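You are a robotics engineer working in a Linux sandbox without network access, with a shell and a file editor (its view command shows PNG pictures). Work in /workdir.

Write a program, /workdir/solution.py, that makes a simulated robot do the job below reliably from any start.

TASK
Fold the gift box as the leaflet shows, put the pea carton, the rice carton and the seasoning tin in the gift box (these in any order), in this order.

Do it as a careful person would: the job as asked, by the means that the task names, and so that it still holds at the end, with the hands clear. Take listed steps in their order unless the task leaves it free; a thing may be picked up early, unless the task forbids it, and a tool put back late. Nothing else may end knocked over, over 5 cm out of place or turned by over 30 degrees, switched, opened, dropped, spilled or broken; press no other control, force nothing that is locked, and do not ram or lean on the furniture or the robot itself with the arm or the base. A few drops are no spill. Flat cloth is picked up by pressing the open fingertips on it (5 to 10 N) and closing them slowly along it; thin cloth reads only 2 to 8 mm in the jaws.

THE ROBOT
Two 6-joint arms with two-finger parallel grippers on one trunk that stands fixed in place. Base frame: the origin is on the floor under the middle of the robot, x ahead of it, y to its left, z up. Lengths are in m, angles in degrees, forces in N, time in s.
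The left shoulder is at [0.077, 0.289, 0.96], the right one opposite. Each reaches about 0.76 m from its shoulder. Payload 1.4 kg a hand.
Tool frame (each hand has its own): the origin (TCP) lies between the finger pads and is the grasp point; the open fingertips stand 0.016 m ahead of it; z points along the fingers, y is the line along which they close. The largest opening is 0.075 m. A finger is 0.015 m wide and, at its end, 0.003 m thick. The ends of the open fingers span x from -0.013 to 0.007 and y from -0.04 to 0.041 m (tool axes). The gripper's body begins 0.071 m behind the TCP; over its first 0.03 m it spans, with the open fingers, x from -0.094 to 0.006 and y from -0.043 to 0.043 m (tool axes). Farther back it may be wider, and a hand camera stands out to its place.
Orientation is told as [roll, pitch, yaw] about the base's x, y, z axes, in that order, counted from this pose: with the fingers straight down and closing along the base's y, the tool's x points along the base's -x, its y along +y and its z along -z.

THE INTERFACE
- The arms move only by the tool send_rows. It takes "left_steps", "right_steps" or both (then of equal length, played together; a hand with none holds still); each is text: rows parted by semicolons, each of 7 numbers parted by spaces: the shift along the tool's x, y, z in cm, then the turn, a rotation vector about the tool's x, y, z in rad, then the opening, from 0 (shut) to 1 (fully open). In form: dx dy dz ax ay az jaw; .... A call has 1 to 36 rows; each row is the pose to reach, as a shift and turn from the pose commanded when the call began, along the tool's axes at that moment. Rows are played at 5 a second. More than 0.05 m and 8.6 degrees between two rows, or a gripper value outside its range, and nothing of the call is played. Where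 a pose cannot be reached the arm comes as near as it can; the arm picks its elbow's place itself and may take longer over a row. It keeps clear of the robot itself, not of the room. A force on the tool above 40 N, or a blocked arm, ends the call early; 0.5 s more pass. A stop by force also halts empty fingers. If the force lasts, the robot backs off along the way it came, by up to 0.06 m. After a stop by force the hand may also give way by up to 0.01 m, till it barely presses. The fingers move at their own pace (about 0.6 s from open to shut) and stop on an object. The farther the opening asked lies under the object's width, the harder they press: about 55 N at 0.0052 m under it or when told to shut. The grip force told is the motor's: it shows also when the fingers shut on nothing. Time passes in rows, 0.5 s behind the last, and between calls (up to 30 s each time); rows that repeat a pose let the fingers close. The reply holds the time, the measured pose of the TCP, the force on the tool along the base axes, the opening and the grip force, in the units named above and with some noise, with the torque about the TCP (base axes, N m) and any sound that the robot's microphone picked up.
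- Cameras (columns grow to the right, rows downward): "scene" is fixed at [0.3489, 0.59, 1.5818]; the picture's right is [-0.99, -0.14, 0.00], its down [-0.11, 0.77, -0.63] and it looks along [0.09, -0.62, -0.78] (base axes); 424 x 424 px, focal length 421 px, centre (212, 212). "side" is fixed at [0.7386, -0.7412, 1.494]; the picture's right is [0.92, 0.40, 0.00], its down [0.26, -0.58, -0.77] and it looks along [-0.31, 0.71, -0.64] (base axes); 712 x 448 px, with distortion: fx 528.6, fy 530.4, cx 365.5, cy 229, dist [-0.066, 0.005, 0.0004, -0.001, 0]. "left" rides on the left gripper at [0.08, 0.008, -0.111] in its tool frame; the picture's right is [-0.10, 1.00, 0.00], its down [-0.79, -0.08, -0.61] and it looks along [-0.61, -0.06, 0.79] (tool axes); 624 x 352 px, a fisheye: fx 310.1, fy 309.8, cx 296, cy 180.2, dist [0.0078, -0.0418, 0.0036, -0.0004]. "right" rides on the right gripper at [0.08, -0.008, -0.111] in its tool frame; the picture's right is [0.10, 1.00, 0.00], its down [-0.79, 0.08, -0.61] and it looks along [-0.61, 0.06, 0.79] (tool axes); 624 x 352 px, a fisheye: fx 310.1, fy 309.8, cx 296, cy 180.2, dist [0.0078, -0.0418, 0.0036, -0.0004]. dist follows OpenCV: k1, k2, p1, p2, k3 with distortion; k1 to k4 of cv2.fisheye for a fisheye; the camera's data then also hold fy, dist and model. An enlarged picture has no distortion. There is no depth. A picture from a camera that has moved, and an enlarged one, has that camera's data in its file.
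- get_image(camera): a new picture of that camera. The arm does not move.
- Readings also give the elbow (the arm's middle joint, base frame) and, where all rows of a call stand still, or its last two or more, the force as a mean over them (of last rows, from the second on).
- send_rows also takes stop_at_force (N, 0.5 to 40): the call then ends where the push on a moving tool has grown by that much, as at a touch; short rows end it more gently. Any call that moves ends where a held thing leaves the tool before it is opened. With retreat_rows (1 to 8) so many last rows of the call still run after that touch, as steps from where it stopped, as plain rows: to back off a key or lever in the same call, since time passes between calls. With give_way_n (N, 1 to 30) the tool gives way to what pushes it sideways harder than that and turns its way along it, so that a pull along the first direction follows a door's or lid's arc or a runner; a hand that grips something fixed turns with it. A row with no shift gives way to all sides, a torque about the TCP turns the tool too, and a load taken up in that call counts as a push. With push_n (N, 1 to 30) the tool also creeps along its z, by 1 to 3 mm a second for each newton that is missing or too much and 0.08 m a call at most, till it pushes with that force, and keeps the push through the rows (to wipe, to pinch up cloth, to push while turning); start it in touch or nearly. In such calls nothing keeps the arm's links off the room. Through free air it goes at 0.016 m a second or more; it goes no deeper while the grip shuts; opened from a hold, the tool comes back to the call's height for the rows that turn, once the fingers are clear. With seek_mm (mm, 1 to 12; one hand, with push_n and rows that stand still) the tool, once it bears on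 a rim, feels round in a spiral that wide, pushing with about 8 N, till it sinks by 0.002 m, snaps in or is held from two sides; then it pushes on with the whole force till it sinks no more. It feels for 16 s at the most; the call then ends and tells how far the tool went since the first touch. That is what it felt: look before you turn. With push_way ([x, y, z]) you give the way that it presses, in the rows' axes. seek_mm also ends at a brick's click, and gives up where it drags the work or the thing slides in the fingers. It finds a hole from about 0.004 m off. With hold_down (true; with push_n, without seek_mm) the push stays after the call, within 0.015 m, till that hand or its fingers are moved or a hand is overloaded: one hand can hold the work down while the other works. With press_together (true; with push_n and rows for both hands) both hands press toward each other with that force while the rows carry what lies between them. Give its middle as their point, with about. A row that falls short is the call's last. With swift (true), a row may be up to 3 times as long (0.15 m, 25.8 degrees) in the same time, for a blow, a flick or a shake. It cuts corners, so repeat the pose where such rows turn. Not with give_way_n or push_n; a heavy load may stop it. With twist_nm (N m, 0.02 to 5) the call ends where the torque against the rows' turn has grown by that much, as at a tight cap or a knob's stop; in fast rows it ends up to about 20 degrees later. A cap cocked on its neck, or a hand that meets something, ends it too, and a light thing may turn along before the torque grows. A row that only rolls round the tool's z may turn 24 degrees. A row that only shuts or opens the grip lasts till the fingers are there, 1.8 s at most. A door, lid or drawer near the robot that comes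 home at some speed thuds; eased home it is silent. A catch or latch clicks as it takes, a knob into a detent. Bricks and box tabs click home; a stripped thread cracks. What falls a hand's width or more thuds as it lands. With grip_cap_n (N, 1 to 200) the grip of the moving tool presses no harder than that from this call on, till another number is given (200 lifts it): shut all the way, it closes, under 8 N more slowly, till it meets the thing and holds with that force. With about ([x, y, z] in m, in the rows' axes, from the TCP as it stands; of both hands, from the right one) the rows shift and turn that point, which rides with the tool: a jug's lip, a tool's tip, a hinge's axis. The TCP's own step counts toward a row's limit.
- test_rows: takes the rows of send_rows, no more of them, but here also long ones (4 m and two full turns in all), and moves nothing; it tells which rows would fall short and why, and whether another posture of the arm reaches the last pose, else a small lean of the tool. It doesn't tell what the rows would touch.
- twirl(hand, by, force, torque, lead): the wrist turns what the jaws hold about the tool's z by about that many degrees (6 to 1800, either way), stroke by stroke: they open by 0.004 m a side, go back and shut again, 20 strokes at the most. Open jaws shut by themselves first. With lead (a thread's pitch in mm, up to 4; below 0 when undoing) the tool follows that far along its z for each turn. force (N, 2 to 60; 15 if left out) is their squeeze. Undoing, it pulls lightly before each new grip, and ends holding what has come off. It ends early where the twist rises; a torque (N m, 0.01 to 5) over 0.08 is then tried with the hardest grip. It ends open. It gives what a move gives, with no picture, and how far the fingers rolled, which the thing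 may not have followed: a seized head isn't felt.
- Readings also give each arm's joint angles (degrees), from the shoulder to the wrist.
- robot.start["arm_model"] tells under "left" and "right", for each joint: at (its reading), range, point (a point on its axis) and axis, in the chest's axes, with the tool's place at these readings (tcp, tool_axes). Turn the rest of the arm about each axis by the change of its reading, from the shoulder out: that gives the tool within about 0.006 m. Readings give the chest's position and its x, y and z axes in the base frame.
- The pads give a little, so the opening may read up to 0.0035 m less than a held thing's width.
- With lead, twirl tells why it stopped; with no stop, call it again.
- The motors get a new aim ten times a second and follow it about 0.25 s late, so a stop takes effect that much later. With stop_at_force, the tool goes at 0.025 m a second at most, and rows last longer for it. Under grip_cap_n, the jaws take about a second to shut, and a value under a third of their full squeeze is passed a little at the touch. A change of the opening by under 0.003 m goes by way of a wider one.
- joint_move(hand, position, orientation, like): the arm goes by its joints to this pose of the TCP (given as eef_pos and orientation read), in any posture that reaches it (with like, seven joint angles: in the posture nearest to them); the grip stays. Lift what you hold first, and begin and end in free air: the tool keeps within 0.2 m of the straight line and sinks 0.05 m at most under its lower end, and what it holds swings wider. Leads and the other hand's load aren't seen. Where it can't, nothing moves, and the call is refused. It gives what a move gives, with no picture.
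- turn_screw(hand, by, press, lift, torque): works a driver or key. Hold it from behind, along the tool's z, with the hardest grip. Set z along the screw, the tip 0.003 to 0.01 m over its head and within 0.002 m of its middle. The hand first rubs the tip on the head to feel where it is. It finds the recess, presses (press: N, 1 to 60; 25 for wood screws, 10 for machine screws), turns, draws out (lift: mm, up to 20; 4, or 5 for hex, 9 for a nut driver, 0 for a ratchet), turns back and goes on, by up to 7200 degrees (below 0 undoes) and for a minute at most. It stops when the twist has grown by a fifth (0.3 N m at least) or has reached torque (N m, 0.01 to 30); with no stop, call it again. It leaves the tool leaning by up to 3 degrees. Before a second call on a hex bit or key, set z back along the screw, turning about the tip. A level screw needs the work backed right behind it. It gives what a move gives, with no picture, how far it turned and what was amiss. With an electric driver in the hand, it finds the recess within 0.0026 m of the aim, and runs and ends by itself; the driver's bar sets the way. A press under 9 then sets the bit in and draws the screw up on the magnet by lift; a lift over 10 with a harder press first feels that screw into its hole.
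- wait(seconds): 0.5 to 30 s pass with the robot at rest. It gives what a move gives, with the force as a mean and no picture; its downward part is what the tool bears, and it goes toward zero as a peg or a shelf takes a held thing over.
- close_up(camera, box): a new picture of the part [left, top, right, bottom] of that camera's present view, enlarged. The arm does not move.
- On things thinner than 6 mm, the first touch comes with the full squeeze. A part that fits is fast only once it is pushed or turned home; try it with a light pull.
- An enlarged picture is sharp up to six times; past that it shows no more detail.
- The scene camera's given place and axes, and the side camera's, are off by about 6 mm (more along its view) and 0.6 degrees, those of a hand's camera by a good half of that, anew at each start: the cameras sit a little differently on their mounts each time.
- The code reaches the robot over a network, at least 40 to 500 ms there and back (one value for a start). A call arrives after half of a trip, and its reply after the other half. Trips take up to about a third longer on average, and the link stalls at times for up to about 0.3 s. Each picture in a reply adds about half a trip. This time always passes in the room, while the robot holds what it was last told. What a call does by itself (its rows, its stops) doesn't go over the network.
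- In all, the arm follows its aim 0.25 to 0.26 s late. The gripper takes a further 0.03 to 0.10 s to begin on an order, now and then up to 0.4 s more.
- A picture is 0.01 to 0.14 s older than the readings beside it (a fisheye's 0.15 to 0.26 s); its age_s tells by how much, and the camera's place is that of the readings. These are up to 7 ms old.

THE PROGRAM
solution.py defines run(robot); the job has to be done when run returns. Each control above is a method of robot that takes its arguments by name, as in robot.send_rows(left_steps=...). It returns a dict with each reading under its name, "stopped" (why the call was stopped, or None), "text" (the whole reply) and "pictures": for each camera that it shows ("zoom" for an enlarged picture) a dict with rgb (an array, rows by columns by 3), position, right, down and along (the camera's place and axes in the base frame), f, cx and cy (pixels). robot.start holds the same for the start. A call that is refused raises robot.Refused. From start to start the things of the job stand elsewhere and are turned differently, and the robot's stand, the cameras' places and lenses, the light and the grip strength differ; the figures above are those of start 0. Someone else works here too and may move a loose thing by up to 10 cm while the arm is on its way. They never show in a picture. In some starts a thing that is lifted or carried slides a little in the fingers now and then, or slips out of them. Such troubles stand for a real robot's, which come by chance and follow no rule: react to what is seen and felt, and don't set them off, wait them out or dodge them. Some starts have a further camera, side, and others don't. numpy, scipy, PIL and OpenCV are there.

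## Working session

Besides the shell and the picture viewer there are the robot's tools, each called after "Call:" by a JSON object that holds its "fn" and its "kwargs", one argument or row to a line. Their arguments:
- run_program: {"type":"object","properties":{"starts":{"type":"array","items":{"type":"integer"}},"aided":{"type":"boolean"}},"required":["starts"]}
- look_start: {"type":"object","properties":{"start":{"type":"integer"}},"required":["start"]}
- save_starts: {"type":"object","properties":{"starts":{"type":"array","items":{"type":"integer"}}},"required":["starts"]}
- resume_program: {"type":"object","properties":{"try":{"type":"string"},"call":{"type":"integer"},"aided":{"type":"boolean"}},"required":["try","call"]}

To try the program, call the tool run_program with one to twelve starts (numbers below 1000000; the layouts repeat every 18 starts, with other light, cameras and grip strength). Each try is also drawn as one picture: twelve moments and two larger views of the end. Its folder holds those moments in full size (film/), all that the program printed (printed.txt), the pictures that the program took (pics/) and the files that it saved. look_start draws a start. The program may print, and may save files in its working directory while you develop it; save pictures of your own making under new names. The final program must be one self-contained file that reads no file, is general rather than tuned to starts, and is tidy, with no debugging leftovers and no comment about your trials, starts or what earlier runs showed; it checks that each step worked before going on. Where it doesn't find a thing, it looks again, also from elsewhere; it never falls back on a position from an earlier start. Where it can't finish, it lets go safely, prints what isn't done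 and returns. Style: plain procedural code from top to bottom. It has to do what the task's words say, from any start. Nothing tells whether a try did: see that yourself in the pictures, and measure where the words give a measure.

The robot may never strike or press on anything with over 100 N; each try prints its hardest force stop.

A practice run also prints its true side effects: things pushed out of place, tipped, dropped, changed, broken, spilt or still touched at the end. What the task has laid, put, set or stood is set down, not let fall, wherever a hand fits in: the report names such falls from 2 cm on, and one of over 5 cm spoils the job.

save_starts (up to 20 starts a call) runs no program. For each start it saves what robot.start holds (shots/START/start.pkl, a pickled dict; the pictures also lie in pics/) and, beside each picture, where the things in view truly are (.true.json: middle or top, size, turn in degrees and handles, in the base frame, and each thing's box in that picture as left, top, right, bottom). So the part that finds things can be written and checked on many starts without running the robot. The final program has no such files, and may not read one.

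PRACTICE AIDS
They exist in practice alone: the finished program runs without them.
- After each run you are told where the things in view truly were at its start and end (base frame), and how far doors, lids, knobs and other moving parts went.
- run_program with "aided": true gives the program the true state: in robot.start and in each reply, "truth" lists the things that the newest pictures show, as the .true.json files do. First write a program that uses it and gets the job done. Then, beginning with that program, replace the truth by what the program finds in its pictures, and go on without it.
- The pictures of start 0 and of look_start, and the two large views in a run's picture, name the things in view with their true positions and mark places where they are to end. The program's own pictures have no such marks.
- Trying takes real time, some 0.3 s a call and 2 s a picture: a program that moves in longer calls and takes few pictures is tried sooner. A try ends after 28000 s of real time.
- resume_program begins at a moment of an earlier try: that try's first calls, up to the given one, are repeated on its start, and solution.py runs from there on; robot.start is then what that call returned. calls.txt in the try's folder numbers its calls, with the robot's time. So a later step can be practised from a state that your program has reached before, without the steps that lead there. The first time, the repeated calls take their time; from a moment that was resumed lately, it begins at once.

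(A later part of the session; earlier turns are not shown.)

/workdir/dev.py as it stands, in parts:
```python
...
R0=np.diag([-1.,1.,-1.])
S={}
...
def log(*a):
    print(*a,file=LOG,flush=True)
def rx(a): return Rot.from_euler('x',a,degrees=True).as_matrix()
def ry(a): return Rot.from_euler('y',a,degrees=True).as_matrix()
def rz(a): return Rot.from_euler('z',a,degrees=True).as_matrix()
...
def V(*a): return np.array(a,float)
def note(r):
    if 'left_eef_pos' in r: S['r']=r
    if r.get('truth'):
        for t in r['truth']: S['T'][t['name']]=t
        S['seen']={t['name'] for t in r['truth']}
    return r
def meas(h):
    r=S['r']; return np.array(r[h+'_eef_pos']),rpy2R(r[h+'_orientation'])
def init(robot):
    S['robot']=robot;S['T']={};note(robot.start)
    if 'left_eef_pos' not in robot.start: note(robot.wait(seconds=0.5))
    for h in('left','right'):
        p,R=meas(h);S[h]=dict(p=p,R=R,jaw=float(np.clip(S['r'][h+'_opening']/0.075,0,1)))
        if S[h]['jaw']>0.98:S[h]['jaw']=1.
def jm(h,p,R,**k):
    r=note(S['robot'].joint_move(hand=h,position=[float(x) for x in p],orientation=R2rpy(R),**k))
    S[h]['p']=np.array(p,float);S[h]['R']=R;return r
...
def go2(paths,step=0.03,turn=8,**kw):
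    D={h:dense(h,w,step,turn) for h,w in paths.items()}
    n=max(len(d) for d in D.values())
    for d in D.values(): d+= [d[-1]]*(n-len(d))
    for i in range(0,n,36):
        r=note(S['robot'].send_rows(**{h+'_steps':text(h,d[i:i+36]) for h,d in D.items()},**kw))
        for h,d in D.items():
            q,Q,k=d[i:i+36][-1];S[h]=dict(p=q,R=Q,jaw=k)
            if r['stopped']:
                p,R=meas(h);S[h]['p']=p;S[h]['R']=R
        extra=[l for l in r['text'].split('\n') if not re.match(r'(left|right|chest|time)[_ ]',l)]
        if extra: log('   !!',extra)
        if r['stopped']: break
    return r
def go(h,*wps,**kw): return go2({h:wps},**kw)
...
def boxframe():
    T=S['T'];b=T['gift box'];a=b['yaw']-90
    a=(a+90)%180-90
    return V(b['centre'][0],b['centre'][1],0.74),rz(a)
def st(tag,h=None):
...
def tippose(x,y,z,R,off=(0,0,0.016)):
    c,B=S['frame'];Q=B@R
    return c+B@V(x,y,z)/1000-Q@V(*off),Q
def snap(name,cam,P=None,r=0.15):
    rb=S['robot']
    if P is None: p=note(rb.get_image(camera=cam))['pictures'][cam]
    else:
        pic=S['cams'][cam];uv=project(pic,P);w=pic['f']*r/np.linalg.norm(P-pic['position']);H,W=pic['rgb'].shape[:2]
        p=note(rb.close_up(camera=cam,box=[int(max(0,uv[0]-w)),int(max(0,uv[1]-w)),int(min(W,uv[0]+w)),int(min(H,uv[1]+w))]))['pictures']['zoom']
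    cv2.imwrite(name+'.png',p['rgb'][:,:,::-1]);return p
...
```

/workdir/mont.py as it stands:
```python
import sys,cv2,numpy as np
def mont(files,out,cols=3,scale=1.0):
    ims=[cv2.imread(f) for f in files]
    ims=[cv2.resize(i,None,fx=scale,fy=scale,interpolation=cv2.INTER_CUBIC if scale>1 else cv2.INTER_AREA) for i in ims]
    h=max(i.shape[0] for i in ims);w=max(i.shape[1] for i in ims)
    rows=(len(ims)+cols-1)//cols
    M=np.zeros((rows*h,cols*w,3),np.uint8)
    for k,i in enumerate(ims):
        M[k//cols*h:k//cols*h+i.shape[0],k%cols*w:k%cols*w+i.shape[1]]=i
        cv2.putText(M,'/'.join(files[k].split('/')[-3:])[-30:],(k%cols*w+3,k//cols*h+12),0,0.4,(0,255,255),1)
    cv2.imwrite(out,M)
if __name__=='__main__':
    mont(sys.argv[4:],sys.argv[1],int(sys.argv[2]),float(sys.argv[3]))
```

Call:
{"fn": "run_program", "kwargs": {
  "starts": [14],
  "aided": true
}}

```text
start 14: the program ran to its end; ended at 32 s after 37 calls; force stops 0; side effects: gift is still touched; picture: runs/004_start14/film.png
truly, at the start (base frame, m): gift box middle [0.41, 0.142, 0.741], turned -94.0 degrees; pea carton middle [0.53, -0.313, 0.772], turned -153.0 degrees; gift box inside top [0.414, 0.142, 0.743], turned -94.0 degrees; rice carton middle [0.492, -0.238, 0.772], turned -153.0 degrees; seasoning tin middle [0.615, -0.223, 0.772], turned 117.0 degrees; gift box front wall middle [0.314, 0.149, 0.741], turned to 0.0 degrees (shut 90.0, open 0.0); gift box right front ear middle [0.306, 0.008, 0.741], turned to 0.0 degrees (shut 90.0, open 0.0); gift box right outer wall middle [0.401, 0.003, 0.741], turned to 0.0 degrees (shut 90.0, open 0.0); gift box right wall top middle [0.399, -0.027, 0.741], turned to 0.0 degrees (shut 90.0, open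 0.0); gift box right inner wall middle [0.397, -0.056, 0.741], turned to 0.0 degrees (shut 90.0, open 0.0); gift box back wall middle [0.505, 0.136, 0.741], turned to 0.0 degrees (shut 90.0, open 0.0); gift box right back ear middle [0.495, -0.004, 0.741], turned to 0.0 degrees (shut 90.0, open 0.0); gift box left front ear middle [0.325, 0.289, 0.741], turned to 0.0 degrees (shut 90.0, open 0.0); gift box left outer wall middle [0.419, 0.282, 0.741], turned to 0.0 degrees (shut 90.0, open 0.0); gift box left wall top middle [0.421, 0.312, 0.741], turned to 0.0 degrees (shut 90.0, open 0.0); gift box left back ear middle [0.513, 0.277, 0.741], turned to 0.0 degrees (shut 90.0, open 0.0)
truly, at the end (base frame, m): gift box middle [0.412, 0.145, 0.741], turned -94.0 degrees; pea carton middle [0.53, -0.313, 0.772], turned -153.0 degrees; gift box inside top [0.416, 0.144, 0.743], turned -94.0 degrees; rice carton middle [0.492, -0.238, 0.772], turned -153.0 degrees; seasoning tin middle [0.615, -0.223, 0.772], turned 117.0 degrees; gift box right outer wall middle [0.403, 0.005, 0.741], turned to 0.0 degrees (shut 90.0, open 0.0); gift box front wall middle [0.316, 0.151, 0.741], turned to 0.0 degrees (shut 90.0, open 0.0); gift box left front ear middle [0.327, 0.291, 0.742], turned to -0.0 degrees (shut 90.0, open 0.0); gift box right wall top middle [0.401, -0.025, 0.742], turned to -0.0 degrees (shut 90.0, open 0.0); gift box right front ear middle [0.309, 0.01, 0.741], turned to 0.0 degrees (shut 90.0, open 0.0); gift box right back ear middle [0.497, -0.002, 0.742], turned to 0.0 degrees (shut 90.0, open 0.0); gift box back wall middle [0.507, 0.138, 0.742], turned to 0.0 degrees (shut 90.0, open 0.0); gift box right inner wall middle [0.399, -0.054, 0.742],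 turned to -0.0 degrees (shut 90.0, open 0.0); gift box left outer wall middle [0.421, 0.284, 0.741], turned to 0.0 degrees (shut 90.0, open 0.0); gift box left wall top middle [0.423, 0.314, 0.741], turned to -0.0 degrees (shut 90.0, open 0.0); gift box left inner wall middle [0.425, 0.343, 0.741], turned to -0.0 degrees (shut 90.0, open 0.0)
truly, parts that move: gift box front wall turns from 90 (shut) to 0 (open) degrees: 0 at the start, 0 to 0 on the way, 0 at the end; gift box right front ear turns from 90 (shut) to 0 (open) degrees: 0 at the start, 0 to 0 on the way, 0 at the end; gift box right outer wall turns from 90 (shut) to 0 (open) degrees: 0 at the start, 0 to 0 on the way, 0 at the end; gift box right wall top turns from 90 (shut) to 0 (open) degrees: 0 at the start, 0 to 0 on the way, -0 at the end; gift box right inner wall turns from 90 (shut) to 0 (open) degrees: 0 at the start, 0 to 0 on the way, -0 at the end; gift box back wall turns from 90 (shut) to 0 (open) degrees: 0 at the start, 0 to 0 on the way, 0 at the end; gift box right back ear turns from 90 (shut) to 0 (open) degrees: 0 at the start, 0 to 0 on the way, 0 at the end; gift box left front ear turns from 90 (shut) to 0 (open) degrees: 0 at the start, 0 to 0 on the way, -0 at the end
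```

```bash
cd /workdir; cat runs/004_start14/log.txt; python3 mont.py v/a.png 3 0.8 runs/004_start14/{a,b,c,a2,b2,c2}.png
```

```text
[0.41  0.142 0.74 ] [[ 0.99756405  0.06975647  0.        ]
 [-0.06975647  0.99756405 -0.        ]
 [-0.          0.          1.        ]]
pin     box [410, 142, 741] y-94 t0  | r tip [0.4, -68.2, 63.5] lag [-0.3, -1.7, -3.4] F [0, 0, 0] o0.0
z10     box [410, 142, 741] y-94 t0  | r tip [-0.6, -68.6, 15.1] lag [0.6, -1.2, -5.0] F [0, 1, 0] o0.0
z5      box [410, 142, 741] y-94 t0  | r tip [-0.4, -68.7, 9.5] lag [0.4, -1.2, -4.4] F [0, 0, 1] o0.0
z2      box [410, 142, 741] y-94 t0  | r tip [-0.3, -67.9, 6.6] lag [0.4, -2.0, -4.5] F [0, -1, 2] o0.0
z-1     box [410, 143, 741] y-94 t0  | r tip [0.0, -67.3, 6.5] lag [0.0, -2.5, -7.4] F [0, 0, 0] o0.0
z-4     box [410, 143, 741] y-94 t0  | r tip [1.0, -66.4, 6.7] lag [-0.9, -3.4, -10.5] F [0, 0, 2] o0.0
z-7     box [411, 144, 741] y-94 t0  | r tip [1.6, -65.7, 6.4] lag [-1.5, -4.0, -13.2] F [0, -1, 2] o0.0
z-10    box [412, 144, 741] y-94 t0  | r tip [2.7, -64.3, 6.3] lag [-2.5, -5.4, -16.0] F [-1, -1, 3] o0.0
over    box [412, 144, 741] y-94 t0  | l tip [-139.1, 60.1, 50.5] lag [-1.0, -0.1, -0.5] F [2, 0, 0] o0.0
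z10     box [412, 144, 741] y-94 t0  | l tip [-138.4, 60.1, 13.6] lag [-1.5, -0.2, -3.6] F [0, 1, 1] o0.0
z5      box [412, 144, 741] y-94 t0  | l tip [-138.9, 60.1, 6.9] lag [-1.1, -0.2, -1.9] F [0, 0, 0] o0.0
z2      box [412, 144, 741] y-94 t0  | l tip [-138.7, 60.1, 3.2] lag [-1.3, -0.2, -1.2] F [1, 0, 0] o0.0
z0      box [412, 144, 741] y-94 t0  | l tip [-138.4, 60.3, 2.4] lag [-1.6, -0.4, -2.4] F [1, 1, 4] o0.0
z-2     box [412, 144, 741] y-94 t0  | l tip [-138.4, 60.0, 2.2] lag [-1.5, -0.1, -4.2] F [-1, 2, 6] o0.0
z-4     box [412, 144, 741] y-94 t0  | l tip [-138.4, 60.4, 2.0] lag [-1.5, -0.5, -6.0] F [-1, 1, 8] o0.0
x-132   box [412, 144, 741] y-94 t0  | l tip [-137.8, 60.2, 1.9] lag [5.5, -0.3, -2.9] F [-2, 1, 7] o0.0
x-128   box [412, 144, 741] y-94 t0  | l tip [-137.4, 60.5, 1.9] lag [8.9, -0.5, -2.9] F [-2, 0, 5] o0.0
x-125   box [412, 145, 741] y-94 t0  | l tip [-135.4, 60.5, 1.9] lag [9.9, -0.5, -2.9] F [-2, 0, 4] o0.0
x-122   box [412, 145, 741] y-94 t0  | l tip [-135.3, 60.7, 1.7] lag [12.6, -0.8, -2.7] F [-2, 2, 5] o0.0
x-119   box [412, 145, 741] y-94 t0  | l tip [-135.2, 60.5, 1.6] lag [15.3, -0.5, -2.6] F [-3, 1, 6] o0.0
x-116   box [412, 145, 741] y-94 t0  | l tip [-134.9, 61.1, 1.8] lag [17.9, -1.1, -2.8] F [-3, 0, 4] o0.0
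a5      box [412, 145, 741] y-94 t0  | l tip [-134.3, 61.3, 2.2] lag [16.5, -1.4, 2.0] F [-1, 0, 0] o0.0
a10     box [412, 145, 741] y-94 t0  | l tip [-122.8, 59.2, 6.6] lag [6.2, 0.7, 1.7] F [0, 0, 0] o0.0
a15     box [412, 145, 741] y-94 t0  | l tip [-118.8, 58.9, 10.9] lag [3.3, 1.0, 1.5] F [0, 0, -1] o0.0
a20     box [412, 145, 741] y-94 t0  | l tip [-116.6, 59.0, 15.3] lag [2.4, 0.9, 1.1] F [0, 0, 0] o0.0
a30     box [412, 145, 741] y-94 t0  | l tip [-112.7, 58.9, 22.1] lag [2.0, 1.0, 1.9] F [-1, 1, 0] o0.0
a40     box [412, 145, 741] y-94 t0  | l tip [-108.2, 58.6, 29.0] lag [2.3, 1.3, 1.9] F [-1, -1, 0] o0.0
a50     box [412, 145, 741] y-94 t0  | l tip [-102.7, 59.1, 35.3] lag [2.7, 0.8, 1.5] F [-1, 0, -1] o0.0
```

View /workdir/v/a.png

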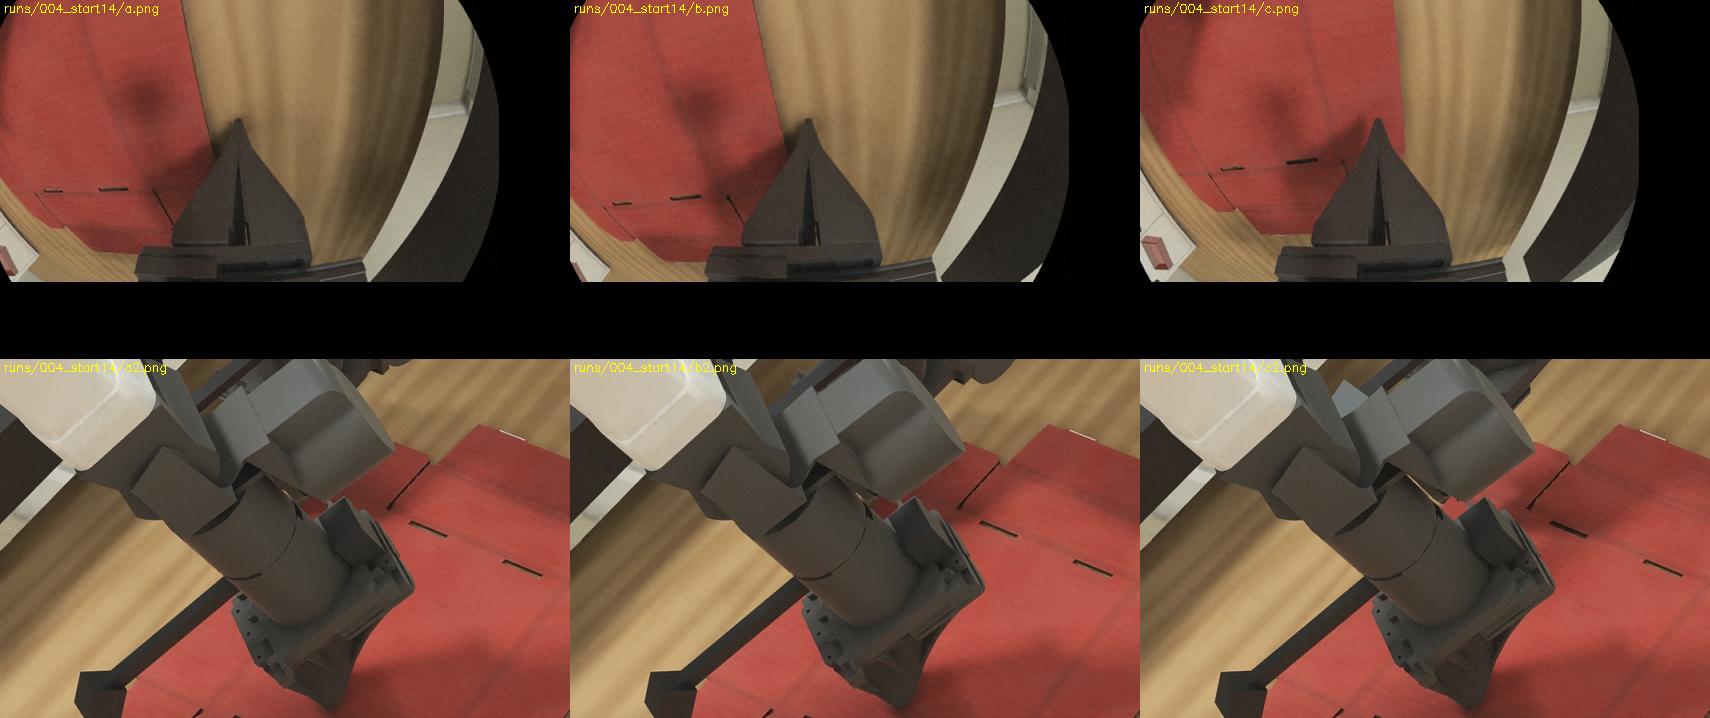

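```bash
cd /workdir; cat > e1.py <<'E'
def run(robot):
    init(robot);S['cams']=robot.start['pictures'];S['frame']=boxframe();c,B=S['frame']
    Rp=rz(50)@ry(-30)@R0
    jm('left',V(0.33,0.35,0.9),R0)
    p,R=tippose(20,-70,60,Rp);jm('right',p,R);go('right',(None,None,0))
    go('right',(*tippose(20,-70,10,Rp),0),(*tippose(16,-78,-35,Rp),0),step=0.01);st('pin','right')
    Rl=ry(-25)@rz(90)@R0
    go('left',(None,None,0))
    p,R=tippose(-130,60,50,Rl);jm('left',p,R);st('over','left')
    for z in(10,4,2,0,-1):
        go('left',(*tippose(-130,60,z,Rl),0));st('z%d'%z,'left')
    for x in(-120,-110,-100):
        go('left',(*tippose(x,60,-1,Rl),0),step=0.005);st('x%d'%x,'left')
    snap('b','left')
    for z in(2,5,8,12,18,25,30):
        go('left',(*tippose(-100,60,z,Rl),0),step=0.003);st('z%d'%z,'left')
    snap('c','left');snap('c2','scene',c+B@V(-0.05,0.03,0.02),0.2)
    for x in(-90,-80):
        go('left',(*tippose(x,60,30,Rl),0),step=0.005);st('x%d'%x,'left')
    go('left',(*tippose(-130,60,30,Rl),0),step=0.01);st('back','left')
    for x in(-70,-60,-50,-40,-30):
        go('left',(*tippose(x,60,35,Rl),0),step=0.01);st('x%d'%x,'left')
        go('left',(*tippose(-130,60,35,Rl),0),step=0.01);st('back','left')
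    note(robot.wait(seconds=5));st('5s')
    note(robot.wait(seconds=20));st('25s')
    snap('d','left');snap('d2','scene',c+B@V(-0.05,0.03,0.02),0.2)
E
cat dev.py e1.py > solution.py
```

```text
(no output)
```

Call:
{"fn": "run_program", "kwargs": {
  "starts": [14],
  "aided": true
}}

```text
start 14: the program ran to its end; ended at 86 s after 41 calls; force stops 6, the hardest at 54 N; side effects: none; picture: runs/005_start14/film.png
truly, at the start (base frame, m): gift box middle [0.41, 0.142, 0.741], turned -94.0 degrees; pea carton middle [0.53, -0.313, 0.772], turned -153.0 degrees; gift box inside top [0.414, 0.142, 0.743], turned -94.0 degrees; rice carton middle [0.492, -0.238, 0.772], turned -153.0 degrees; seasoning tin middle [0.615, -0.223, 0.772], turned 117.0 degrees; gift box front wall middle [0.314, 0.149, 0.741], turned to 0.0 degrees (shut 90.0, open 0.0); gift box right front ear middle [0.306, 0.008, 0.741], turned to 0.0 degrees (shut 90.0, open 0.0); gift box right outer wall middle [0.401, 0.003, 0.741], turned to 0.0 degrees (shut 90.0, open 0.0); gift box right wall top middle [0.399, -0.027, 0.741], turned to 0.0 degrees (shut 90.0, open 0.0); gift box right inner wall middle [0.397, -0.056, 0.741], turned to 0.0 degrees (shut 90.0, open 0.0); gift box back wall middle [0.505, 0.136, 0.741], turned to 0.0 degrees (shut 90.0, open 0.0); gift box right back ear middle [0.495, -0.004, 0.741], turned to 0.0 degrees (shut 90.0, open 0.0); gift box left front ear middle [0.325, 0.289, 0.741], turned to 0.0 degrees (shut 90.0, open 0.0); gift box left outer wall middle [0.419, 0.282, 0.741], turned to 0.0 degrees (shut 90.0, open 0.0); gift box left wall top middle [0.421, 0.312, 0.741], turned to 0.0 degrees (shut 90.0, open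 0.0); gift box left back ear middle [0.513, 0.277, 0.741], turned to 0.0 degrees (shut 90.0, open 0.0)
truly, at the end (base frame, m): gift box middle [0.42, 0.152, 0.741], turned -93.0 degrees; pea carton middle [0.53, -0.313, 0.772], turned -153.0 degrees; gift box inside top [0.424, 0.152, 0.743], turned -93.0 degrees; rice carton middle [0.492, -0.238, 0.772], turned -153.0 degrees; seasoning tin middle [0.615, -0.223, 0.772], turned 117.0 degrees; gift box right outer wall middle [0.412, 0.012, 0.742], turned to 0.0 degrees (shut 90.0, open 0.0); gift box front wall middle [0.325, 0.157, 0.742], turned to 0.1 degrees (shut 90.0, open 0.0); gift box right wall top middle [0.411, -0.018, 0.742], turned to -0.0 degrees (shut 90.0, open 0.0); gift box left front ear middle [0.334, 0.298, 0.742], turned to -0.0 degrees (shut 90.0, open 0.0); gift box right back ear middle [0.506, 0.006, 0.742], turned to 0.0 degrees (shut 90.0, open 0.0); gift box back wall middle [0.516, 0.147, 0.742], turned to 0.0 degrees (shut 90.0, open 0.0); gift box right inner wall middle [0.409, -0.047, 0.742], turned to -0.0 degrees (shut 90.0, open 0.0); gift box right front ear middle [0.318, 0.017, 0.742], turned to 0.0 degrees (shut 90.0, open 0.0); gift box left outer wall middle [0.428, 0.292, 0.742], turned to 0.0 degrees (shut 90.0, open 0.0); gift box left wall top middle [0.43, 0.322, 0.742], turned to -0.0 degrees (shut 90.0, open 0.0); gift box left inner wall middle [0.432, 0.351, 0.742], turned to -0.0 degrees (shut 90.0, open 0.0)
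truly, parts that move: gift box front wall turns from 90 (shut) to 0 (open) degrees: 0 at the start, 0 to 0.1 on the way, 0.1 at the end; gift box right front ear turns from 90 (shut) to 0 (open) degrees: 0 at the start, 0 to 0 on the way, 0 at the end; gift box right outer wall turns from 90 (shut) to 0 (open) degrees: 0 at the start, 0 to 0 on the way, 0 at the end; gift box right wall top turns from 90 (shut) to 0 (open) degrees: 0 at the start, 0 to 0 on the way, -0 at the end; gift box right inner wall turns from 90 (shut) to 0 (open) degrees: 0 at the start, 0 to 0 on the way, -0 at the end; gift box back wall turns from 90 (shut) to 0 (open) degrees: 0 at the start, 0 to 0 on the way, 0 at the end; gift box right back ear turns from 90 (shut) to 0 (open) degrees: 0 at the start, 0 to 0 on the way, 0 at the end; gift box left front ear turns from 90 (shut) to 0 (open) degrees: 0 at the start, 0 to 0 on the way, -0 at the end
```

```bash
cd /workdir; D=$(ls -d runs/* | tail -1); cat $D/log.txt; python3 mont.py v/a.png 3 0.8 $D/{b,c,d,c2,d2}.png
```

```text
pin     box [419, 151, 741] y-93 t0  | r tip [30.6, -56.3, 5.2] lag [-13.8, -20.6, -39.3] F [-3, -2, 9] o0.0
over    box [419, 151, 741] y-93 t0  | l tip [-128.8, 59.9, 50.3] lag [-1.3, 0.1, -0.3] F [0, 0, 1] o0.0
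z10     box [419, 151, 741] y-93 t0  | l tip [-127.5, 58.9, 12.4] lag [-2.4, 1.0, -2.3] F [0, 1, 2] o0.0
z4      box [419, 151, 741] y-93 t0  | l tip [-129.3, 58.8, 6.7] lag [-0.6, 1.2, -2.7] F [-3, 3, 8] o0.0
z2      box [420, 151, 741] y-93 t0  | l tip [-129.3, 58.9, 6.3] lag [-0.6, 1.1, -4.3] F [-7, 3, 16] o0.0
z0      box [420, 151, 741] y-93 t0  | l tip [-129.4, 59.3, 6.0] lag [-0.4, 0.6, -5.9] F [-11, 6, 26] o0.0
z-1     box [420, 151, 741] y-93 t0  | l tip [-129.5, 59.5, 5.9] lag [-0.3, 0.4, -6.8] F [-13, 7, 29] o0.0
   !! ['stops so far: 1, the hardest at 50 N', 'stopped in row 2 (left hand): the force on the tool passed its limit at 50 N (the readings are from after the stop); the commanded pose is now the measured one']
x-120   box [420, 152, 741] y-93 t0  | l tip [-126.1, 58.9, 8.3] lag [0.0, 0.0, 0.0] F [0, 0, 1] o0.0
   !! ['stops so far: 2, the hardest at 54 N', 'stopped in row 4 (left hand): the force on the tool passed its limit at 54 N (the readings are from after the stop); the commanded pose is now the measured one']
x-110   box [420, 152, 741] y-93 t0  | l tip [-126.2, 59.6, 7.5] lag [0.0, 0.0, 0.0] F [-2, 1, 4] o0.0
   !! ['stops so far: 3, the hardest at 54 N', 'stopped in row 5 (left hand): the force on the tool passed its limit at 47 N (the readings are from after the stop); the commanded pose is now the measured one']
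x-100   box [420, 152, 741] y-93 t0  | l tip [-125.3, 59.4, 7.3] lag [0.0, 0.0, 0.0] F [-1, 1, 5] o0.0
   !! ['stops so far: 4, the hardest at 54 N', 'stopped in row 7 (left hand): the force on the tool passed its limit at 45 N (the readings are from after the stop); the commanded pose is now the measured one']
z2      box [420, 152, 741] y-93 t0  | l tip [-125.3, 59.5, 7.1] lag [0.0, 0.0, 0.0] F [-1, 1, 5] o0.0
   !! ['stops so far: 5, the hardest at 54 N', 'stopped in row 8 (left hand): the force on the tool passed its limit at 45 N (the readings are from after the stop); the commanded pose is now the measured one']
z5      box [420, 152, 741] y-93 t0  | l tip [-124.9, 59.5, 7.0] lag [0.0, 0.0, 0.0] F [-2, 1, 6] o0.0
   !! ['stops so far: 6, the hardest at 54 N', 'stopped in row 9 (left hand): the force on the tool passed its limit at 43 N (the readings are from after the stop); the commanded pose is now the measured one']
z8      box [420, 152, 741] y-93 t0  | l tip [-125.0, 59.3, 6.7] lag [0.0, 0.0, 0.0] F [-3, 2, 7] o0.0
   !! ['stops so far: 6, the hardest at 54 N']
z12     box [420, 152, 741] y-93 t0  | l tip [-123.9, 59.9, 6.2] lag [22.8, -0.2, 5.3] F [-11, 5, 21] o0.3
   !! ['stops so far: 6, the hardest at 54 N']
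z18     box [420, 152, 741] y-93 t0  | l tip [-123.7, 59.8, 6.9] lag [22.4, -0.0, 10.6] F [-5, 2, 5] o0.3
   !! ['stops so far: 6, the hardest at 54 N']
z25     box [420, 152, 741] y-93 t0  | l tip [-101.5, 60.1, 21.7] lag [1.4, -0.1, 3.3] F [0, 0, 0] o0.0
   !! ['stops so far: 6, the hardest at 54 N']
z30     box [420, 152, 741] y-93 t0  | l tip [-101.4, 60.4, 26.5] lag [1.3, -0.4, 3.5] F [-1, 0, -1] o0.0
   !! ['stops so far: 6, the hardest at 54 N']
x-90    box [420, 152, 741] y-93 t0  | l tip [-89.6, 60.3, 29.5] lag [-0.3, -0.2, 0.5] F [-1, 0, -1] o0.0
   !! ['stops so far: 6, the hardest at 54 N']
x-80    box [420, 152, 741] y-93 t0  | l tip [-79.3, 60.1, 28.7] lag [-0.6, -0.0, 1.3] F [-2, 0, 0] o0.0
   !! ['stops so far: 6, the hardest at 54 N']
back    box [420, 152, 741] y-93 t0  | l tip [-128.6, 60.6, 27.9] lag [-1.4, -0.6, 2.1] F [1, 0, -2] o0.0
   !! ['stops so far: 6, the hardest at 54 N']
x-70    box [420, 152, 741] y-93 t0  | l tip [-69.3, 60.5, 31.7] lag [-0.7, -0.3, 3.3] F [-1, -1, 1] o0.0
   !! ['stops so far: 6, the hardest at 54 N']
back    box [420, 152, 741] y-93 t0  | l tip [-132.0, 61.1, 31.3] lag [1.8, -1.1, 3.6] F [1, 0, -1] o0.0
   !! ['stops so far: 6, the hardest at 54 N']
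x-60    box [420, 152, 741] y-93 t0  | l tip [-60.0, 59.9, 33.5] lag [0.1, 0.2, 1.5] F [-1, -1, 0] o0.0
   !! ['stops so far: 6, the hardest at 54 N']
back    box [420, 152, 741] y-93 t0  | l tip [-130.0, 60.6, 31.7] lag [-0.1, -0.5, 3.2] F [1, 1, 0] o0.0
   !! ['stops so far: 6, the hardest at 54 N']
x-50    box [420, 152, 741] y-93 t0  | l tip [-50.4, 60.2, 33.9] lag [0.5, -0.1, 1.1] F [-1, 0, -1] o0.0
   !! ['stops so far: 6, the hardest at 54 N']
back    box [420, 152, 741] y-93 t0  | l tip [-129.1, 59.1, 32.5] lag [-0.9, 0.9, 2.5] F [1, 0, -2] o0.0
   !! ['stops so far: 6, the hardest at 54 N']
x-40    box [420, 152, 741] y-93 t0  | l tip [-40.0, 61.0, 33.0] lag [0.1, -0.9, 2.0] F [-3, -1, 1] o0.0
   !! ['stops so far: 6, the hardest at 54 N']
back    box [420, 152, 741] y-93 t0  | l tip [-130.6, 60.3, 31.5] lag [0.5, -0.3, 3.5] F [0, 1, 0] o0.0
   !! ['stops so far: 6, the hardest at 54 N']
x-30    box [420, 152, 741] y-93 t0  | l tip [-29.4, 60.0, 33.5] lag [-0.5, 0.1, 1.5] F [-1, -1, 0] o0.0
   !! ['stops so far: 6, the hardest at 54 N']
back    box [420, 152, 741] y-93 t0  | l tip [-129.5, 61.0, 32.4] lag [-0.6, -0.9, 2.6] F [2, 0, 0] o0.0
5s      box [420, 152, 741] y-93 t0 
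25s     box [420, 152, 741] y-93 t0 
```

```bash
cd /workdir; cat >> dev.py <<'E'
JO=[0,1,3,4,5,6]
KP=V(80,80,80,10,10,10)
def rotm(a,t):
    K=np.array([[0,-a[2],a[1]],[a[2],0,-a[0]],[-a[1],a[0],0]]);return np.eye(3)+np.sin(t)*K+(1-np.cos(t))*K@K
def model(h):
    m=S['model'][h]
    ax=np.array(m['axis'])[JO];ax/=np.linalg.norm(ax,axis=1,keepdims=True)
    return dict(at=np.radians(m['at'])[JO],pt=np.array(m['point'])[JO]+[0,0,0.96],ax=ax,tcp=np.array(m['tcp'])+[0,0,0.96],R=Rot.from_matrix(np.array(m['tool_axes']).T).as_matrix(),rng=np.radians(m['range'])[JO])
def fk(h,q):
    m=S['M'][h];R=np.eye(3);t=np.zeros(3);P=[];A=[]
    for i in range(6):
        P.append(R@m['pt'][i]+t);A.append(R@m['ax'][i])
        Q=rotm(m['ax'][i],q[i]-m['at'][i]);t=t+R@(m['pt'][i]-Q@m['pt'][i]);R=R@Q
    p=R@m['tcp']+t;P=np.array(P);A=np.array(A)
    return p,R@m['R'],np.vstack([np.cross(A,p-P).T,A.T]),P
def ik(h,p,R,q):
    q=np.array(q,float)
    for i in range(40):
        a,Q,J,_=fk(h,q);e=np.r_[p-a,Rot.from_matrix(R@Q.T).as_rotvec()]
        if np.abs(e).max()<1e-6:break
        d=np.linalg.solve(J.T@J+1e-5*np.eye(6),J.T@e);q+=d*min(1,0.4/np.abs(d).max())
    return q
def qmeas(h): return np.radians(S['r'][h+'_joint angles'])[JO]
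def setmodel(start):
    S['model']=start['arm_model'];S['M']={h:model(h) for h in('left','right')}
def loaded(h,p,R,F,off=(0,0,0.016)):
    "command that makes the hand, standing at p,R, exert F (base frame) at the point off"
    q=ik(h,p,R,qmeas(h));_,_,J,_=fk(h,q)
    tau=J.T@np.r_[F,np.cross(R@V(*off),F)]
    a,Q,_,_=fk(h,q+tau/KP);return a,Q
def jst(tag,h):
    r=S['r'];q=qmeas(h);qc=ik(h,S[h]['p'],S[h]['R'],q);p,R=meas(h);q=ik(h,p,R,q);J=fk(h,q)[2]
    F=np.array(r.get(h+'_mean force',r[h+'_contact_force']));tau=-J.T@np.r_[F,r[h+'_wrist_torque']]
    log(tag,'dq',np.round(np.degrees(qc-q),2).tolist(),'tau',np.round(tau,2).tolist(),'F',np.round(F,1).tolist(),'q',np.round(np.degrees(q)).astype(int).tolist())
    return qc-q,tau
E
sed -i "s/^    if 'left_eef_pos' not in robot.start:.*/&\n    setmodel(robot.start)/" dev.py
cat > e1.py <<'E'
def run(robot):
    init(robot);S['cams']=robot.start['pictures'];S['frame']=boxframe();c,B=S['frame']
    h='left';D=[]
    go(h,(None,None,0))
    for X,Y,Rl in((-150,250,R0),(0,300,ry(-20)@rz(80)@R0),(-150,200,rx(20)@rz(-40)@R0)):
        p,R=tippose(X,Y,50,Rl);jm(h,p,R);jst('free',h)
        go(h,(*tippose(X,Y,10,Rl),0),step=0.01);jst('free',h)
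        p,R=tippose(X,Y,1,Rl)
        for F in([0,0,-3],[0,0,-6],[0,0,-12],[3,0,-12],[0,3,-12],[-3,0,-12],[0,-3,-12],[0,0,-12],[0,0,-3]):
            go(h,(*loaded(h,p,R,V(*F)),0),(None,None,None),(None,None,None),(None,None,None),step=0.005,turn=2);D.append(jst(str(F),h));st('',h)
        go(h,(*tippose(X,Y,50,Rl),0),step=0.01)
    a=np.array([d[0] for d in D]);b=np.array([d[1] for d in D])
    for j in range(6): log(j,np.polyfit(a[:,j],b[:,j],1),np.std(b[:,j]-np.polyval(np.polyfit(a[:,j],b[:,j],1),a[:,j])))
E
cat dev.py e1.py > solution.py
```

```text
(no output)
```

Call:
{"fn": "run_program", "kwargs": {
  "starts": [14],
  "aided": true
}}

```text
start 14: the program ran to its end; ended at 74 s after 37 calls; force stops 0; side effects: none; picture: runs/006_start14/film.png
truly, at the start (base frame, m): gift box middle [0.41, 0.142, 0.741], turned -94.0 degrees; pea carton middle [0.53, -0.313, 0.772], turned -153.0 degrees; gift box inside top [0.414, 0.142, 0.743], turned -94.0 degrees; rice carton middle [0.492, -0.238, 0.772], turned -153.0 degrees; seasoning tin middle [0.615, -0.223, 0.772], turned 117.0 degrees; gift box front wall middle [0.314, 0.149, 0.741], turned to 0.0 degrees (shut 90.0, open 0.0); gift box right front ear middle [0.306, 0.008, 0.741], turned to 0.0 degrees (shut 90.0, open 0.0); gift box right outer wall middle [0.401, 0.003, 0.741], turned to 0.0 degrees (shut 90.0, open 0.0); gift box right wall top middle [0.399, -0.027, 0.741], turned to 0.0 degrees (shut 90.0, open 0.0); gift box right inner wall middle [0.397, -0.056, 0.741], turned to 0.0 degrees (shut 90.0, open 0.0); gift box back wall middle [0.505, 0.136, 0.741], turned to 0.0 degrees (shut 90.0, open 0.0); gift box right back ear middle [0.495, -0.004, 0.741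], turned to 0.0 degrees (shut 90.0, open 0.0); gift box left front ear middle [0.325, 0.289, 0.741], turned to 0.0 degrees (shut 90.0, open 0.0); gift box left outer wall middle [0.419, 0.282, 0.741], turned to 0.0 degrees (shut 90.0, open 0.0); gift box left wall top middle [0.421, 0.312, 0.741], turned to 0.0 degrees (shut 90.0, open 0.0); gift box left back ear middle [0.513, 0.277, 0.741], turned to 0.0 degrees (shut 90.0, open 0.0)
truly, at the end (base frame, m): gift box middle [0.41, 0.142, 0.741], turned -94.0 degrees; pea carton middle [0.53, -0.313, 0.772], turned -153.0 degrees; gift box inside top [0.414, 0.142, 0.743], turned -94.0 degrees; rice carton middle [0.492, -0.238, 0.772], turned -153.0 degrees; seasoning tin middle [0.615, -0.223, 0.772], turned 117.0 degrees; gift box left front ear middle [0.325, 0.289, 0.741], turned to 0.0 degrees (shut 90.0, open 0.0); gift box left inner wall middle [0.423, 0.341, 0.741], turned to 0.0 degrees (shut 90.0, open 0.0); gift box left wall top middle [0.421, 0.312, 0.741], turned to 0.0 degrees (shut 90.0, open 0.0); gift box left outer wall middle [0.419, 0.282, 0.741], turned to 0.0 degrees (shut 90.0, open 0.0); gift box front wall middle [0.314, 0.149, 0.741], turned to 0.0 degrees (shut 90.0, open 0.0); gift box left back ear middle [0.513, 0.277, 0.741], turned to 0.0 degrees (shut 90.0, open 0.0); gift box back wall middle [0.505, 0.136, 0.741], turned to 0.0 degrees (shut 90.0, open 0.0); gift box right front ear middle [0.306, 0.008, 0.741], turned to 0.0 degrees (shut 90.0, open 0.0); gift box right outer wall middle [0.401, 0.003, 0.741], turned to 0.0 degrees (shut 90.0, open 0.0); gift box right wall top middle [0.399, -0.027, 0.741], turned to 0.0 degrees (shut 90.0, open 0.0); gift box right back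 ear middle [0.495, -0.004, 0.741], turned to 0.0 degrees (shut 90.0, open 0.0)
truly, parts that move: gift box front wall turns from 90 (shut) to 0 (open) degrees: 0 at the start, 0 to 0 on the way, 0 at the end; gift box right front ear turns from 90 (shut) to 0 (open) degrees: 0 at the start, 0 to 0 on the way, 0 at the end; gift box right outer wall turns from 90 (shut) to 0 (open) degrees: 0 at the start, 0 to 0 on the way, 0 at the end; gift box right wall top turns from 90 (shut) to 0 (open) degrees: 0 at the start, 0 to 0 on the way, 0 at the end; gift box right inner wall turns from 90 (shut) to 0 (open) degrees: 0 at the start, 0 to 0 on the way, 0 at the end; gift box back wall turns from 90 (shut) to 0 (open) degrees: 0 at the start, 0 to 0 on the way, 0 at the end; gift box right back ear turns from 90 (shut) to 0 (open) degrees: 0 at the start, 0 to 0 on the way, 0 at the end; gift box left front ear turns from 90 (shut) to 0 (open) degrees: 0 at the start, 0 to 0 on the way, 0 at the end
```

```bash
cd /workdir; D=$(ls -d runs/* | tail -1); cat $D/log.txt | sed 's/box.*| l//' | paste -sd' ' | sed 's/ \(free\|\[[-0-9]*, [-0-9]*, [-0-9]*\] dq\)/\n\1/g' | sed 's/, /,/g; s/q \[[-0-9,]*\]//; s/lag.*//' | head -60; tail -6 $D/log.txt
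```

```text
free dq [-0.19,-0.62,0.58,-0.11,-0.4,-0.29] tau [-0.0,0.11,0.21,0.07,-0.02,-0.05] F [0.5,0.0,0.3] 
free dq [0.02,0.43,0.19,-0.32,-0.41,0.02] tau [-0.03,0.24,0.13,-0.07,-0.06,-0.03] F [0.1,-0.2,1.2] 
[0,0,-3] dq [-0.05,0.53,0.05,-0.26,-0.73,0.05] tau [-0.07,0.13,0.18,0.05,-0.0,0.03] F [0.4,0.0,0.4]           tip [-149.9,251.3,0.7] 
[0,0,-6] dq [0.05,0.65,0.28,-0.71,-0.77,0.15] tau [0.03,0.7,0.23,-0.18,-0.1,-0.0] F [-0.4,-0.0,3.3]           tip [-150.0,250.8,-0.9] 
[0,0,-12] dq [-0.05,1.54,0.69,-1.88,-1.35,0.15] tau [0.19,1.69,0.74,-0.35,-0.23,-0.06] F [-0.5,0.3,7.8]           tip [-149.6,250.4,-1.4] 
[3,0,-12] dq [0.02,1.16,-0.19,-5.88,-2.24,0.05] tau [0.31,1.74,0.2,-0.87,-0.38,0.04] F [-2.2,0.5,9.8]           tip [-147.9,249.7,-1.2] 
[0,3,-12] dq [-0.35,1.28,0.47,-3.44,1.26,-0.64] tau [-0.45,1.6,0.22,-0.73,0.17,-0.08] F [-0.9,-2.4,8.8]           tip [-149.7,252.2,-1.4] 
[-3,0,-12] dq [-0.2,1.93,1.55,1.9,-0.46,0.07] tau [-0.01,2.48,2.11,0.3,-0.13,0.02] F [2.3,0.9,8.8]           tip [-152.0,250.3,-1.4] 
[0,-3,-12] dq [0.41,1.76,0.9,-0.27,-3.97,0.69] tau [0.68,2.34,1.7,0.03,-0.68,0.14] F [0.4,3.3,9.2]           tip [-149.8,249.0,-1.6] 
[0,0,-12] dq [-0.02,1.66,0.6,-1.78,-1.18,-0.02] tau [0.05,1.93,1.08,-0.21,-0.16,0.01] F [0.2,0.3,8.3]           tip [-149.2,250.0,-1.2] 
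[0,0,-3] dq [0.17,0.36,-0.14,0.11,-0.28,0.07] tau [-0.01,-0.01,-0.25,-0.19,-0.01,-0.04] F [-0.6,-0.4,0.6]           tip [-150.2,250.7,-0.7] 
free dq [-0.08,0.43,-0.31,-0.26,-0.15,0.26] tau [-0.25,0.2,-0.58,-0.51,0.16,0.04] F [-2.0,-1.5,1.6] 
free dq [0.06,0.18,0.48,-0.49,-0.06,0.08] tau [-0.15,0.39,0.01,-0.13,0.14,-0.01] F [-0.5,-0.6,1.5] 
[0,0,-3] dq [0.12,1.62,0.56,-0.49,1.25,0.03] tau [0.29,1.91,0.59,-0.21,0.3,-0.02] F [-1.9,0.1,6.3]           tip [-1.4,299.7,6.0] 
[0,0,-6] dq [0.08,2.21,1.2,0.04,2.14,-0.22] tau [0.29,2.79,1.19,-0.02,0.42,-0.08] F [-1.6,0.1,8.4]           tip [-1.8,299.9,4.9] 
[0,0,-12] dq [0.19,3.68,2.03,1.62,4.28,-0.71] tau [0.35,5.23,2.9,0.41,0.78,-0.21] F [-0.6,0.7,14.6]           tip [-2.7,300.4,3.8] 
[3,0,-12] dq [0.42,3.29,1.26,-1.87,3.18,-0.12] tau [0.74,4.82,1.89,-0.18,0.61,-0.05] F [-3.7,0.7,14.9]           tip [-1.6,300.1,4.2] 
[0,3,-12] dq [-0.3,3.43,1.64,-0.43,6.84,-0.94] tau [-0.59,4.58,1.81,-0.19,1.18,-0.24] F [-1.6,-2.4,14.2]           tip [-3.0,303.3,3.9] 
[-3,0,-12] dq [-0.03,4.24,2.43,5.31,5.24,-1.57] tau [0.01,5.47,3.67,0.92,0.94,-0.29] F [1.7,0.7,14.0]           tip [-4.9,300.4,3.1] 
[0,-3,-12] dq [0.93,3.99,2.28,3.68,1.66,-0.73] tau [1.25,4.99,3.05,0.59,0.32,-0.14] F [-0.9,3.1,13.4]           tip [-3.7,298.8,3.5] 
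[0,0,-12] dq [0.25,3.71,1.88,1.88,4.28,-0.96] tau [0.19,5.32,3.1,0.54,0.88,-0.25] F [0.0,0.5,14.6]           tip [-2.6,300.8,3.6] 
[0,0,-3] dq [0.21,1.54,0.61,-0.53,1.47,-0.26] tau [0.27,2.06,0.71,-0.19,0.28,-0.04] F [-1.8,0.1,6.7]           tip [-1.3,299.5,5.9] 
free dq [0.08,-0.46,0.23,0.14,0.21,-0.23] tau [0.11,-0.06,-0.13,-0.08,-0.05,0.0] F [-0.2,0.4,0.0] 
free dq [-0.05,0.43,-0.14,0.02,0.2,-0.1] tau [0.16,0.04,0.01,-0.01,-0.1,0.06] F [0.1,0.9,0.2] 
[0,0,-3] dq [-0.17,0.26,-0.11,-0.36,-0.28,-0.01] tau [0.06,-0.05,-0.27,-0.19,-0.07,0.03] F [-0.6,0.3,0.5]           tip [-151.3,196.0,-1.8] 
[0,0,-6] dq [-0.07,0.59,0.11,-0.89,-1.5,0.28] tau [-0.13,0.84,0.41,-0.12,-0.27,0.06] F [0.1,-0.5,4.2]           tip [-150.2,195.6,-2.5] 
[0,0,-12] dq [0.01,1.33,0.31,-2.06,-4.19,0.64] tau [-0.11,2.0,1.12,-0.19,-0.73,0.11] F [0.8,-0.4,9.8]           tip [-150.1,195.1,-3.4] 
[3,0,-12] dq [-0.05,0.77,-0.43,-6.21,-3.69,0.05] tau [0.05,1.08,-0.51,-0.99,-0.56,0.02] F [-2.6,-0.3,9.0]           tip [-149.1,194.4,-3.3] 
[0,3,-12] dq [-0.34,1.41,0.4,-1.39,-1.71,0.17] tau [-0.68,1.97,1.21,-0.14,-0.28,0.04] F [0.7,-3.0,9.4]           tip [-150.6,196.4,-3.1] 
[-3,0,-12] dq [0.04,1.65,1.31,1.45,-4.63,1.23] tau [-0.11,2.17,1.68,0.2,-0.79,0.12] F [2.1,-0.0,8.9]           tip [-152.6,195.8,-3.5] 
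[0,-3,-12] dq [0.18,1.21,0.31,-2.96,-6.78,1.02] tau [0.57,1.17,0.11,-0.51,-1.01,0.15] F [-0.6,2.7,7.4]           tip [-149.9,193.5,-3.4] 
[0,0,-12] dq [-0.04,1.27,0.52,-2.42,-4.08,0.56] tau [0.05,1.42,0.67,-0.24,-0.64,0.08] F [0.4,0.3,7.3]           tip [-150.2,194.6,-3.2] 
[0,0,-3] dq [-0.17,0.08,0.18,-0.56,-0.19,-0.13] tau [0.02,0.07,-0.21,-0.19,-0.04,0.0] F [-0.7,0.0,1.1]           tip [-150.6,195.6,-2.1] 
0 [7.82598248e+01 5.53218392e-02] 0.16326460892559588
1 [81.19796114 -0.23719804] 0.23914580027616425
2 [7.89633687e+01 2.83119375e-02] 0.3301277179991021
3 [9.38345482e+00 4.89452829e-03] 0.10822336316358842
4 [9.83899782 0.03398553] 0.05004599122442324
5 [10.3789742  -0.01736426] 0.03863206962606234
```

```bash
cd /workdir; cat >> dev.py <<'E'
def L(h,x,y,z,R,F=(0,0,0),off=(0,0,0.016)):
    p,Q=tippose(x,y,z,R,off)
    return loaded(h,p,Q,S['frame'][1]@V(*F),off) if np.any(F) else (p,Q)
def tip(h,off=(0,0,0.016)):
    c,B=S['frame'];p,R=meas(h);return B.T@(p+R@V(*off)-c)*1000
def touch(h,x,y,R,jaw,off=(0,0,0.016),z=0):
    go(h,(*L(h,x,y,z+12,R,off=off),jaw),step=0.015)
    go(h,(*L(h,x,y,z,R,(0,0,-6),off),jaw),step=0.004,turn=2)
    z=tip(h,off)[2]
    go(h,(*L(h,x,y,z,R,(0,0,-4),off),jaw),step=0.004,turn=2)
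    return tip(h,off)[2]
E
sed -i "s/if not re.match(r'(left|right|chest|time)\[_ \]',l)/if not re.match(r'(left|right|chest|time|stops)[_ ]',l)/" dev.py
cat > e1.py <<'E'
def run(robot):
    init(robot);S['cams']=robot.start['pictures'];S['frame']=boxframe();c,B=S['frame']
    Rp=rz(50)@ry(-30)@R0
    jm('left',V(0.33,0.35,0.9),R0)
    p,R=tippose(20,-70,60,Rp);jm('right',p,R);go('right',(None,None,0))
    z=touch('right',20,-70,Rp,0,z=3)
    go('right',(*L('right',20,-70,z,Rp,(0,0,-15)),0),step=0.01);st('pin','right')
    Rl=ry(-20)@rz(90)@R0;h='left'
    go('left',(None,None,0))
    p,R=tippose(-132,60,50,Rl);jm('left',p,R);st('over','left')
    z=touch(h,-132,60,Rl,0);st('touch',h)
    for x,f in((-130,2),(-126,3),(-124,4)):
        go(h,(*L(h,x,60,z,Rl,(f,0,-1)),0),step=0.005);st('x%d'%x,h)
    snap('b','left')
    x0=tip(h)[0]
    for a in(2,5,10,15,20,30,40):
        s,k=np.sin(np.radians(a)),np.cos(np.radians(a))
        go(h,(*L(h,x0+53*(1-k),60,z+53*s,Rl,(4*k+s,0,-4*s+k)),0),step=0.003);st('a%d'%a,h)
    snap('c','left');snap('c2','scene',c+B@V(-0.05,0.03,0.02),0.2)
    go('left',(*tippose(-130,60,30,Rl),0),step=0.01);st('back','left')
    go('left',(*tippose(-130,60,8,Rl),0),step=0.01);st('back','left')
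    Rl=rz(90)@R0
    go('left',(*tippose(-95,60,10,Rl),0),step=0.01);st('in','left')
    for x in(-80,-70,-60,-50,-40,-30):
        go('left',(*tippose(x,60,25,Rl),0),step=0.01);st('x%d'%x,'left')
        go('left',(*tippose(-120,60,25,Rl),0),step=0.01);st('back')
    note(robot.wait(seconds=5));st('5s')
    note(robot.wait(seconds=20));st('25s')
    snap('d','left');snap('d2','scene',c+B@V(-0.05,0.03,0.02),0.2)
E
cat dev.py e1.py > solution.py
```

```text
(no output)
```

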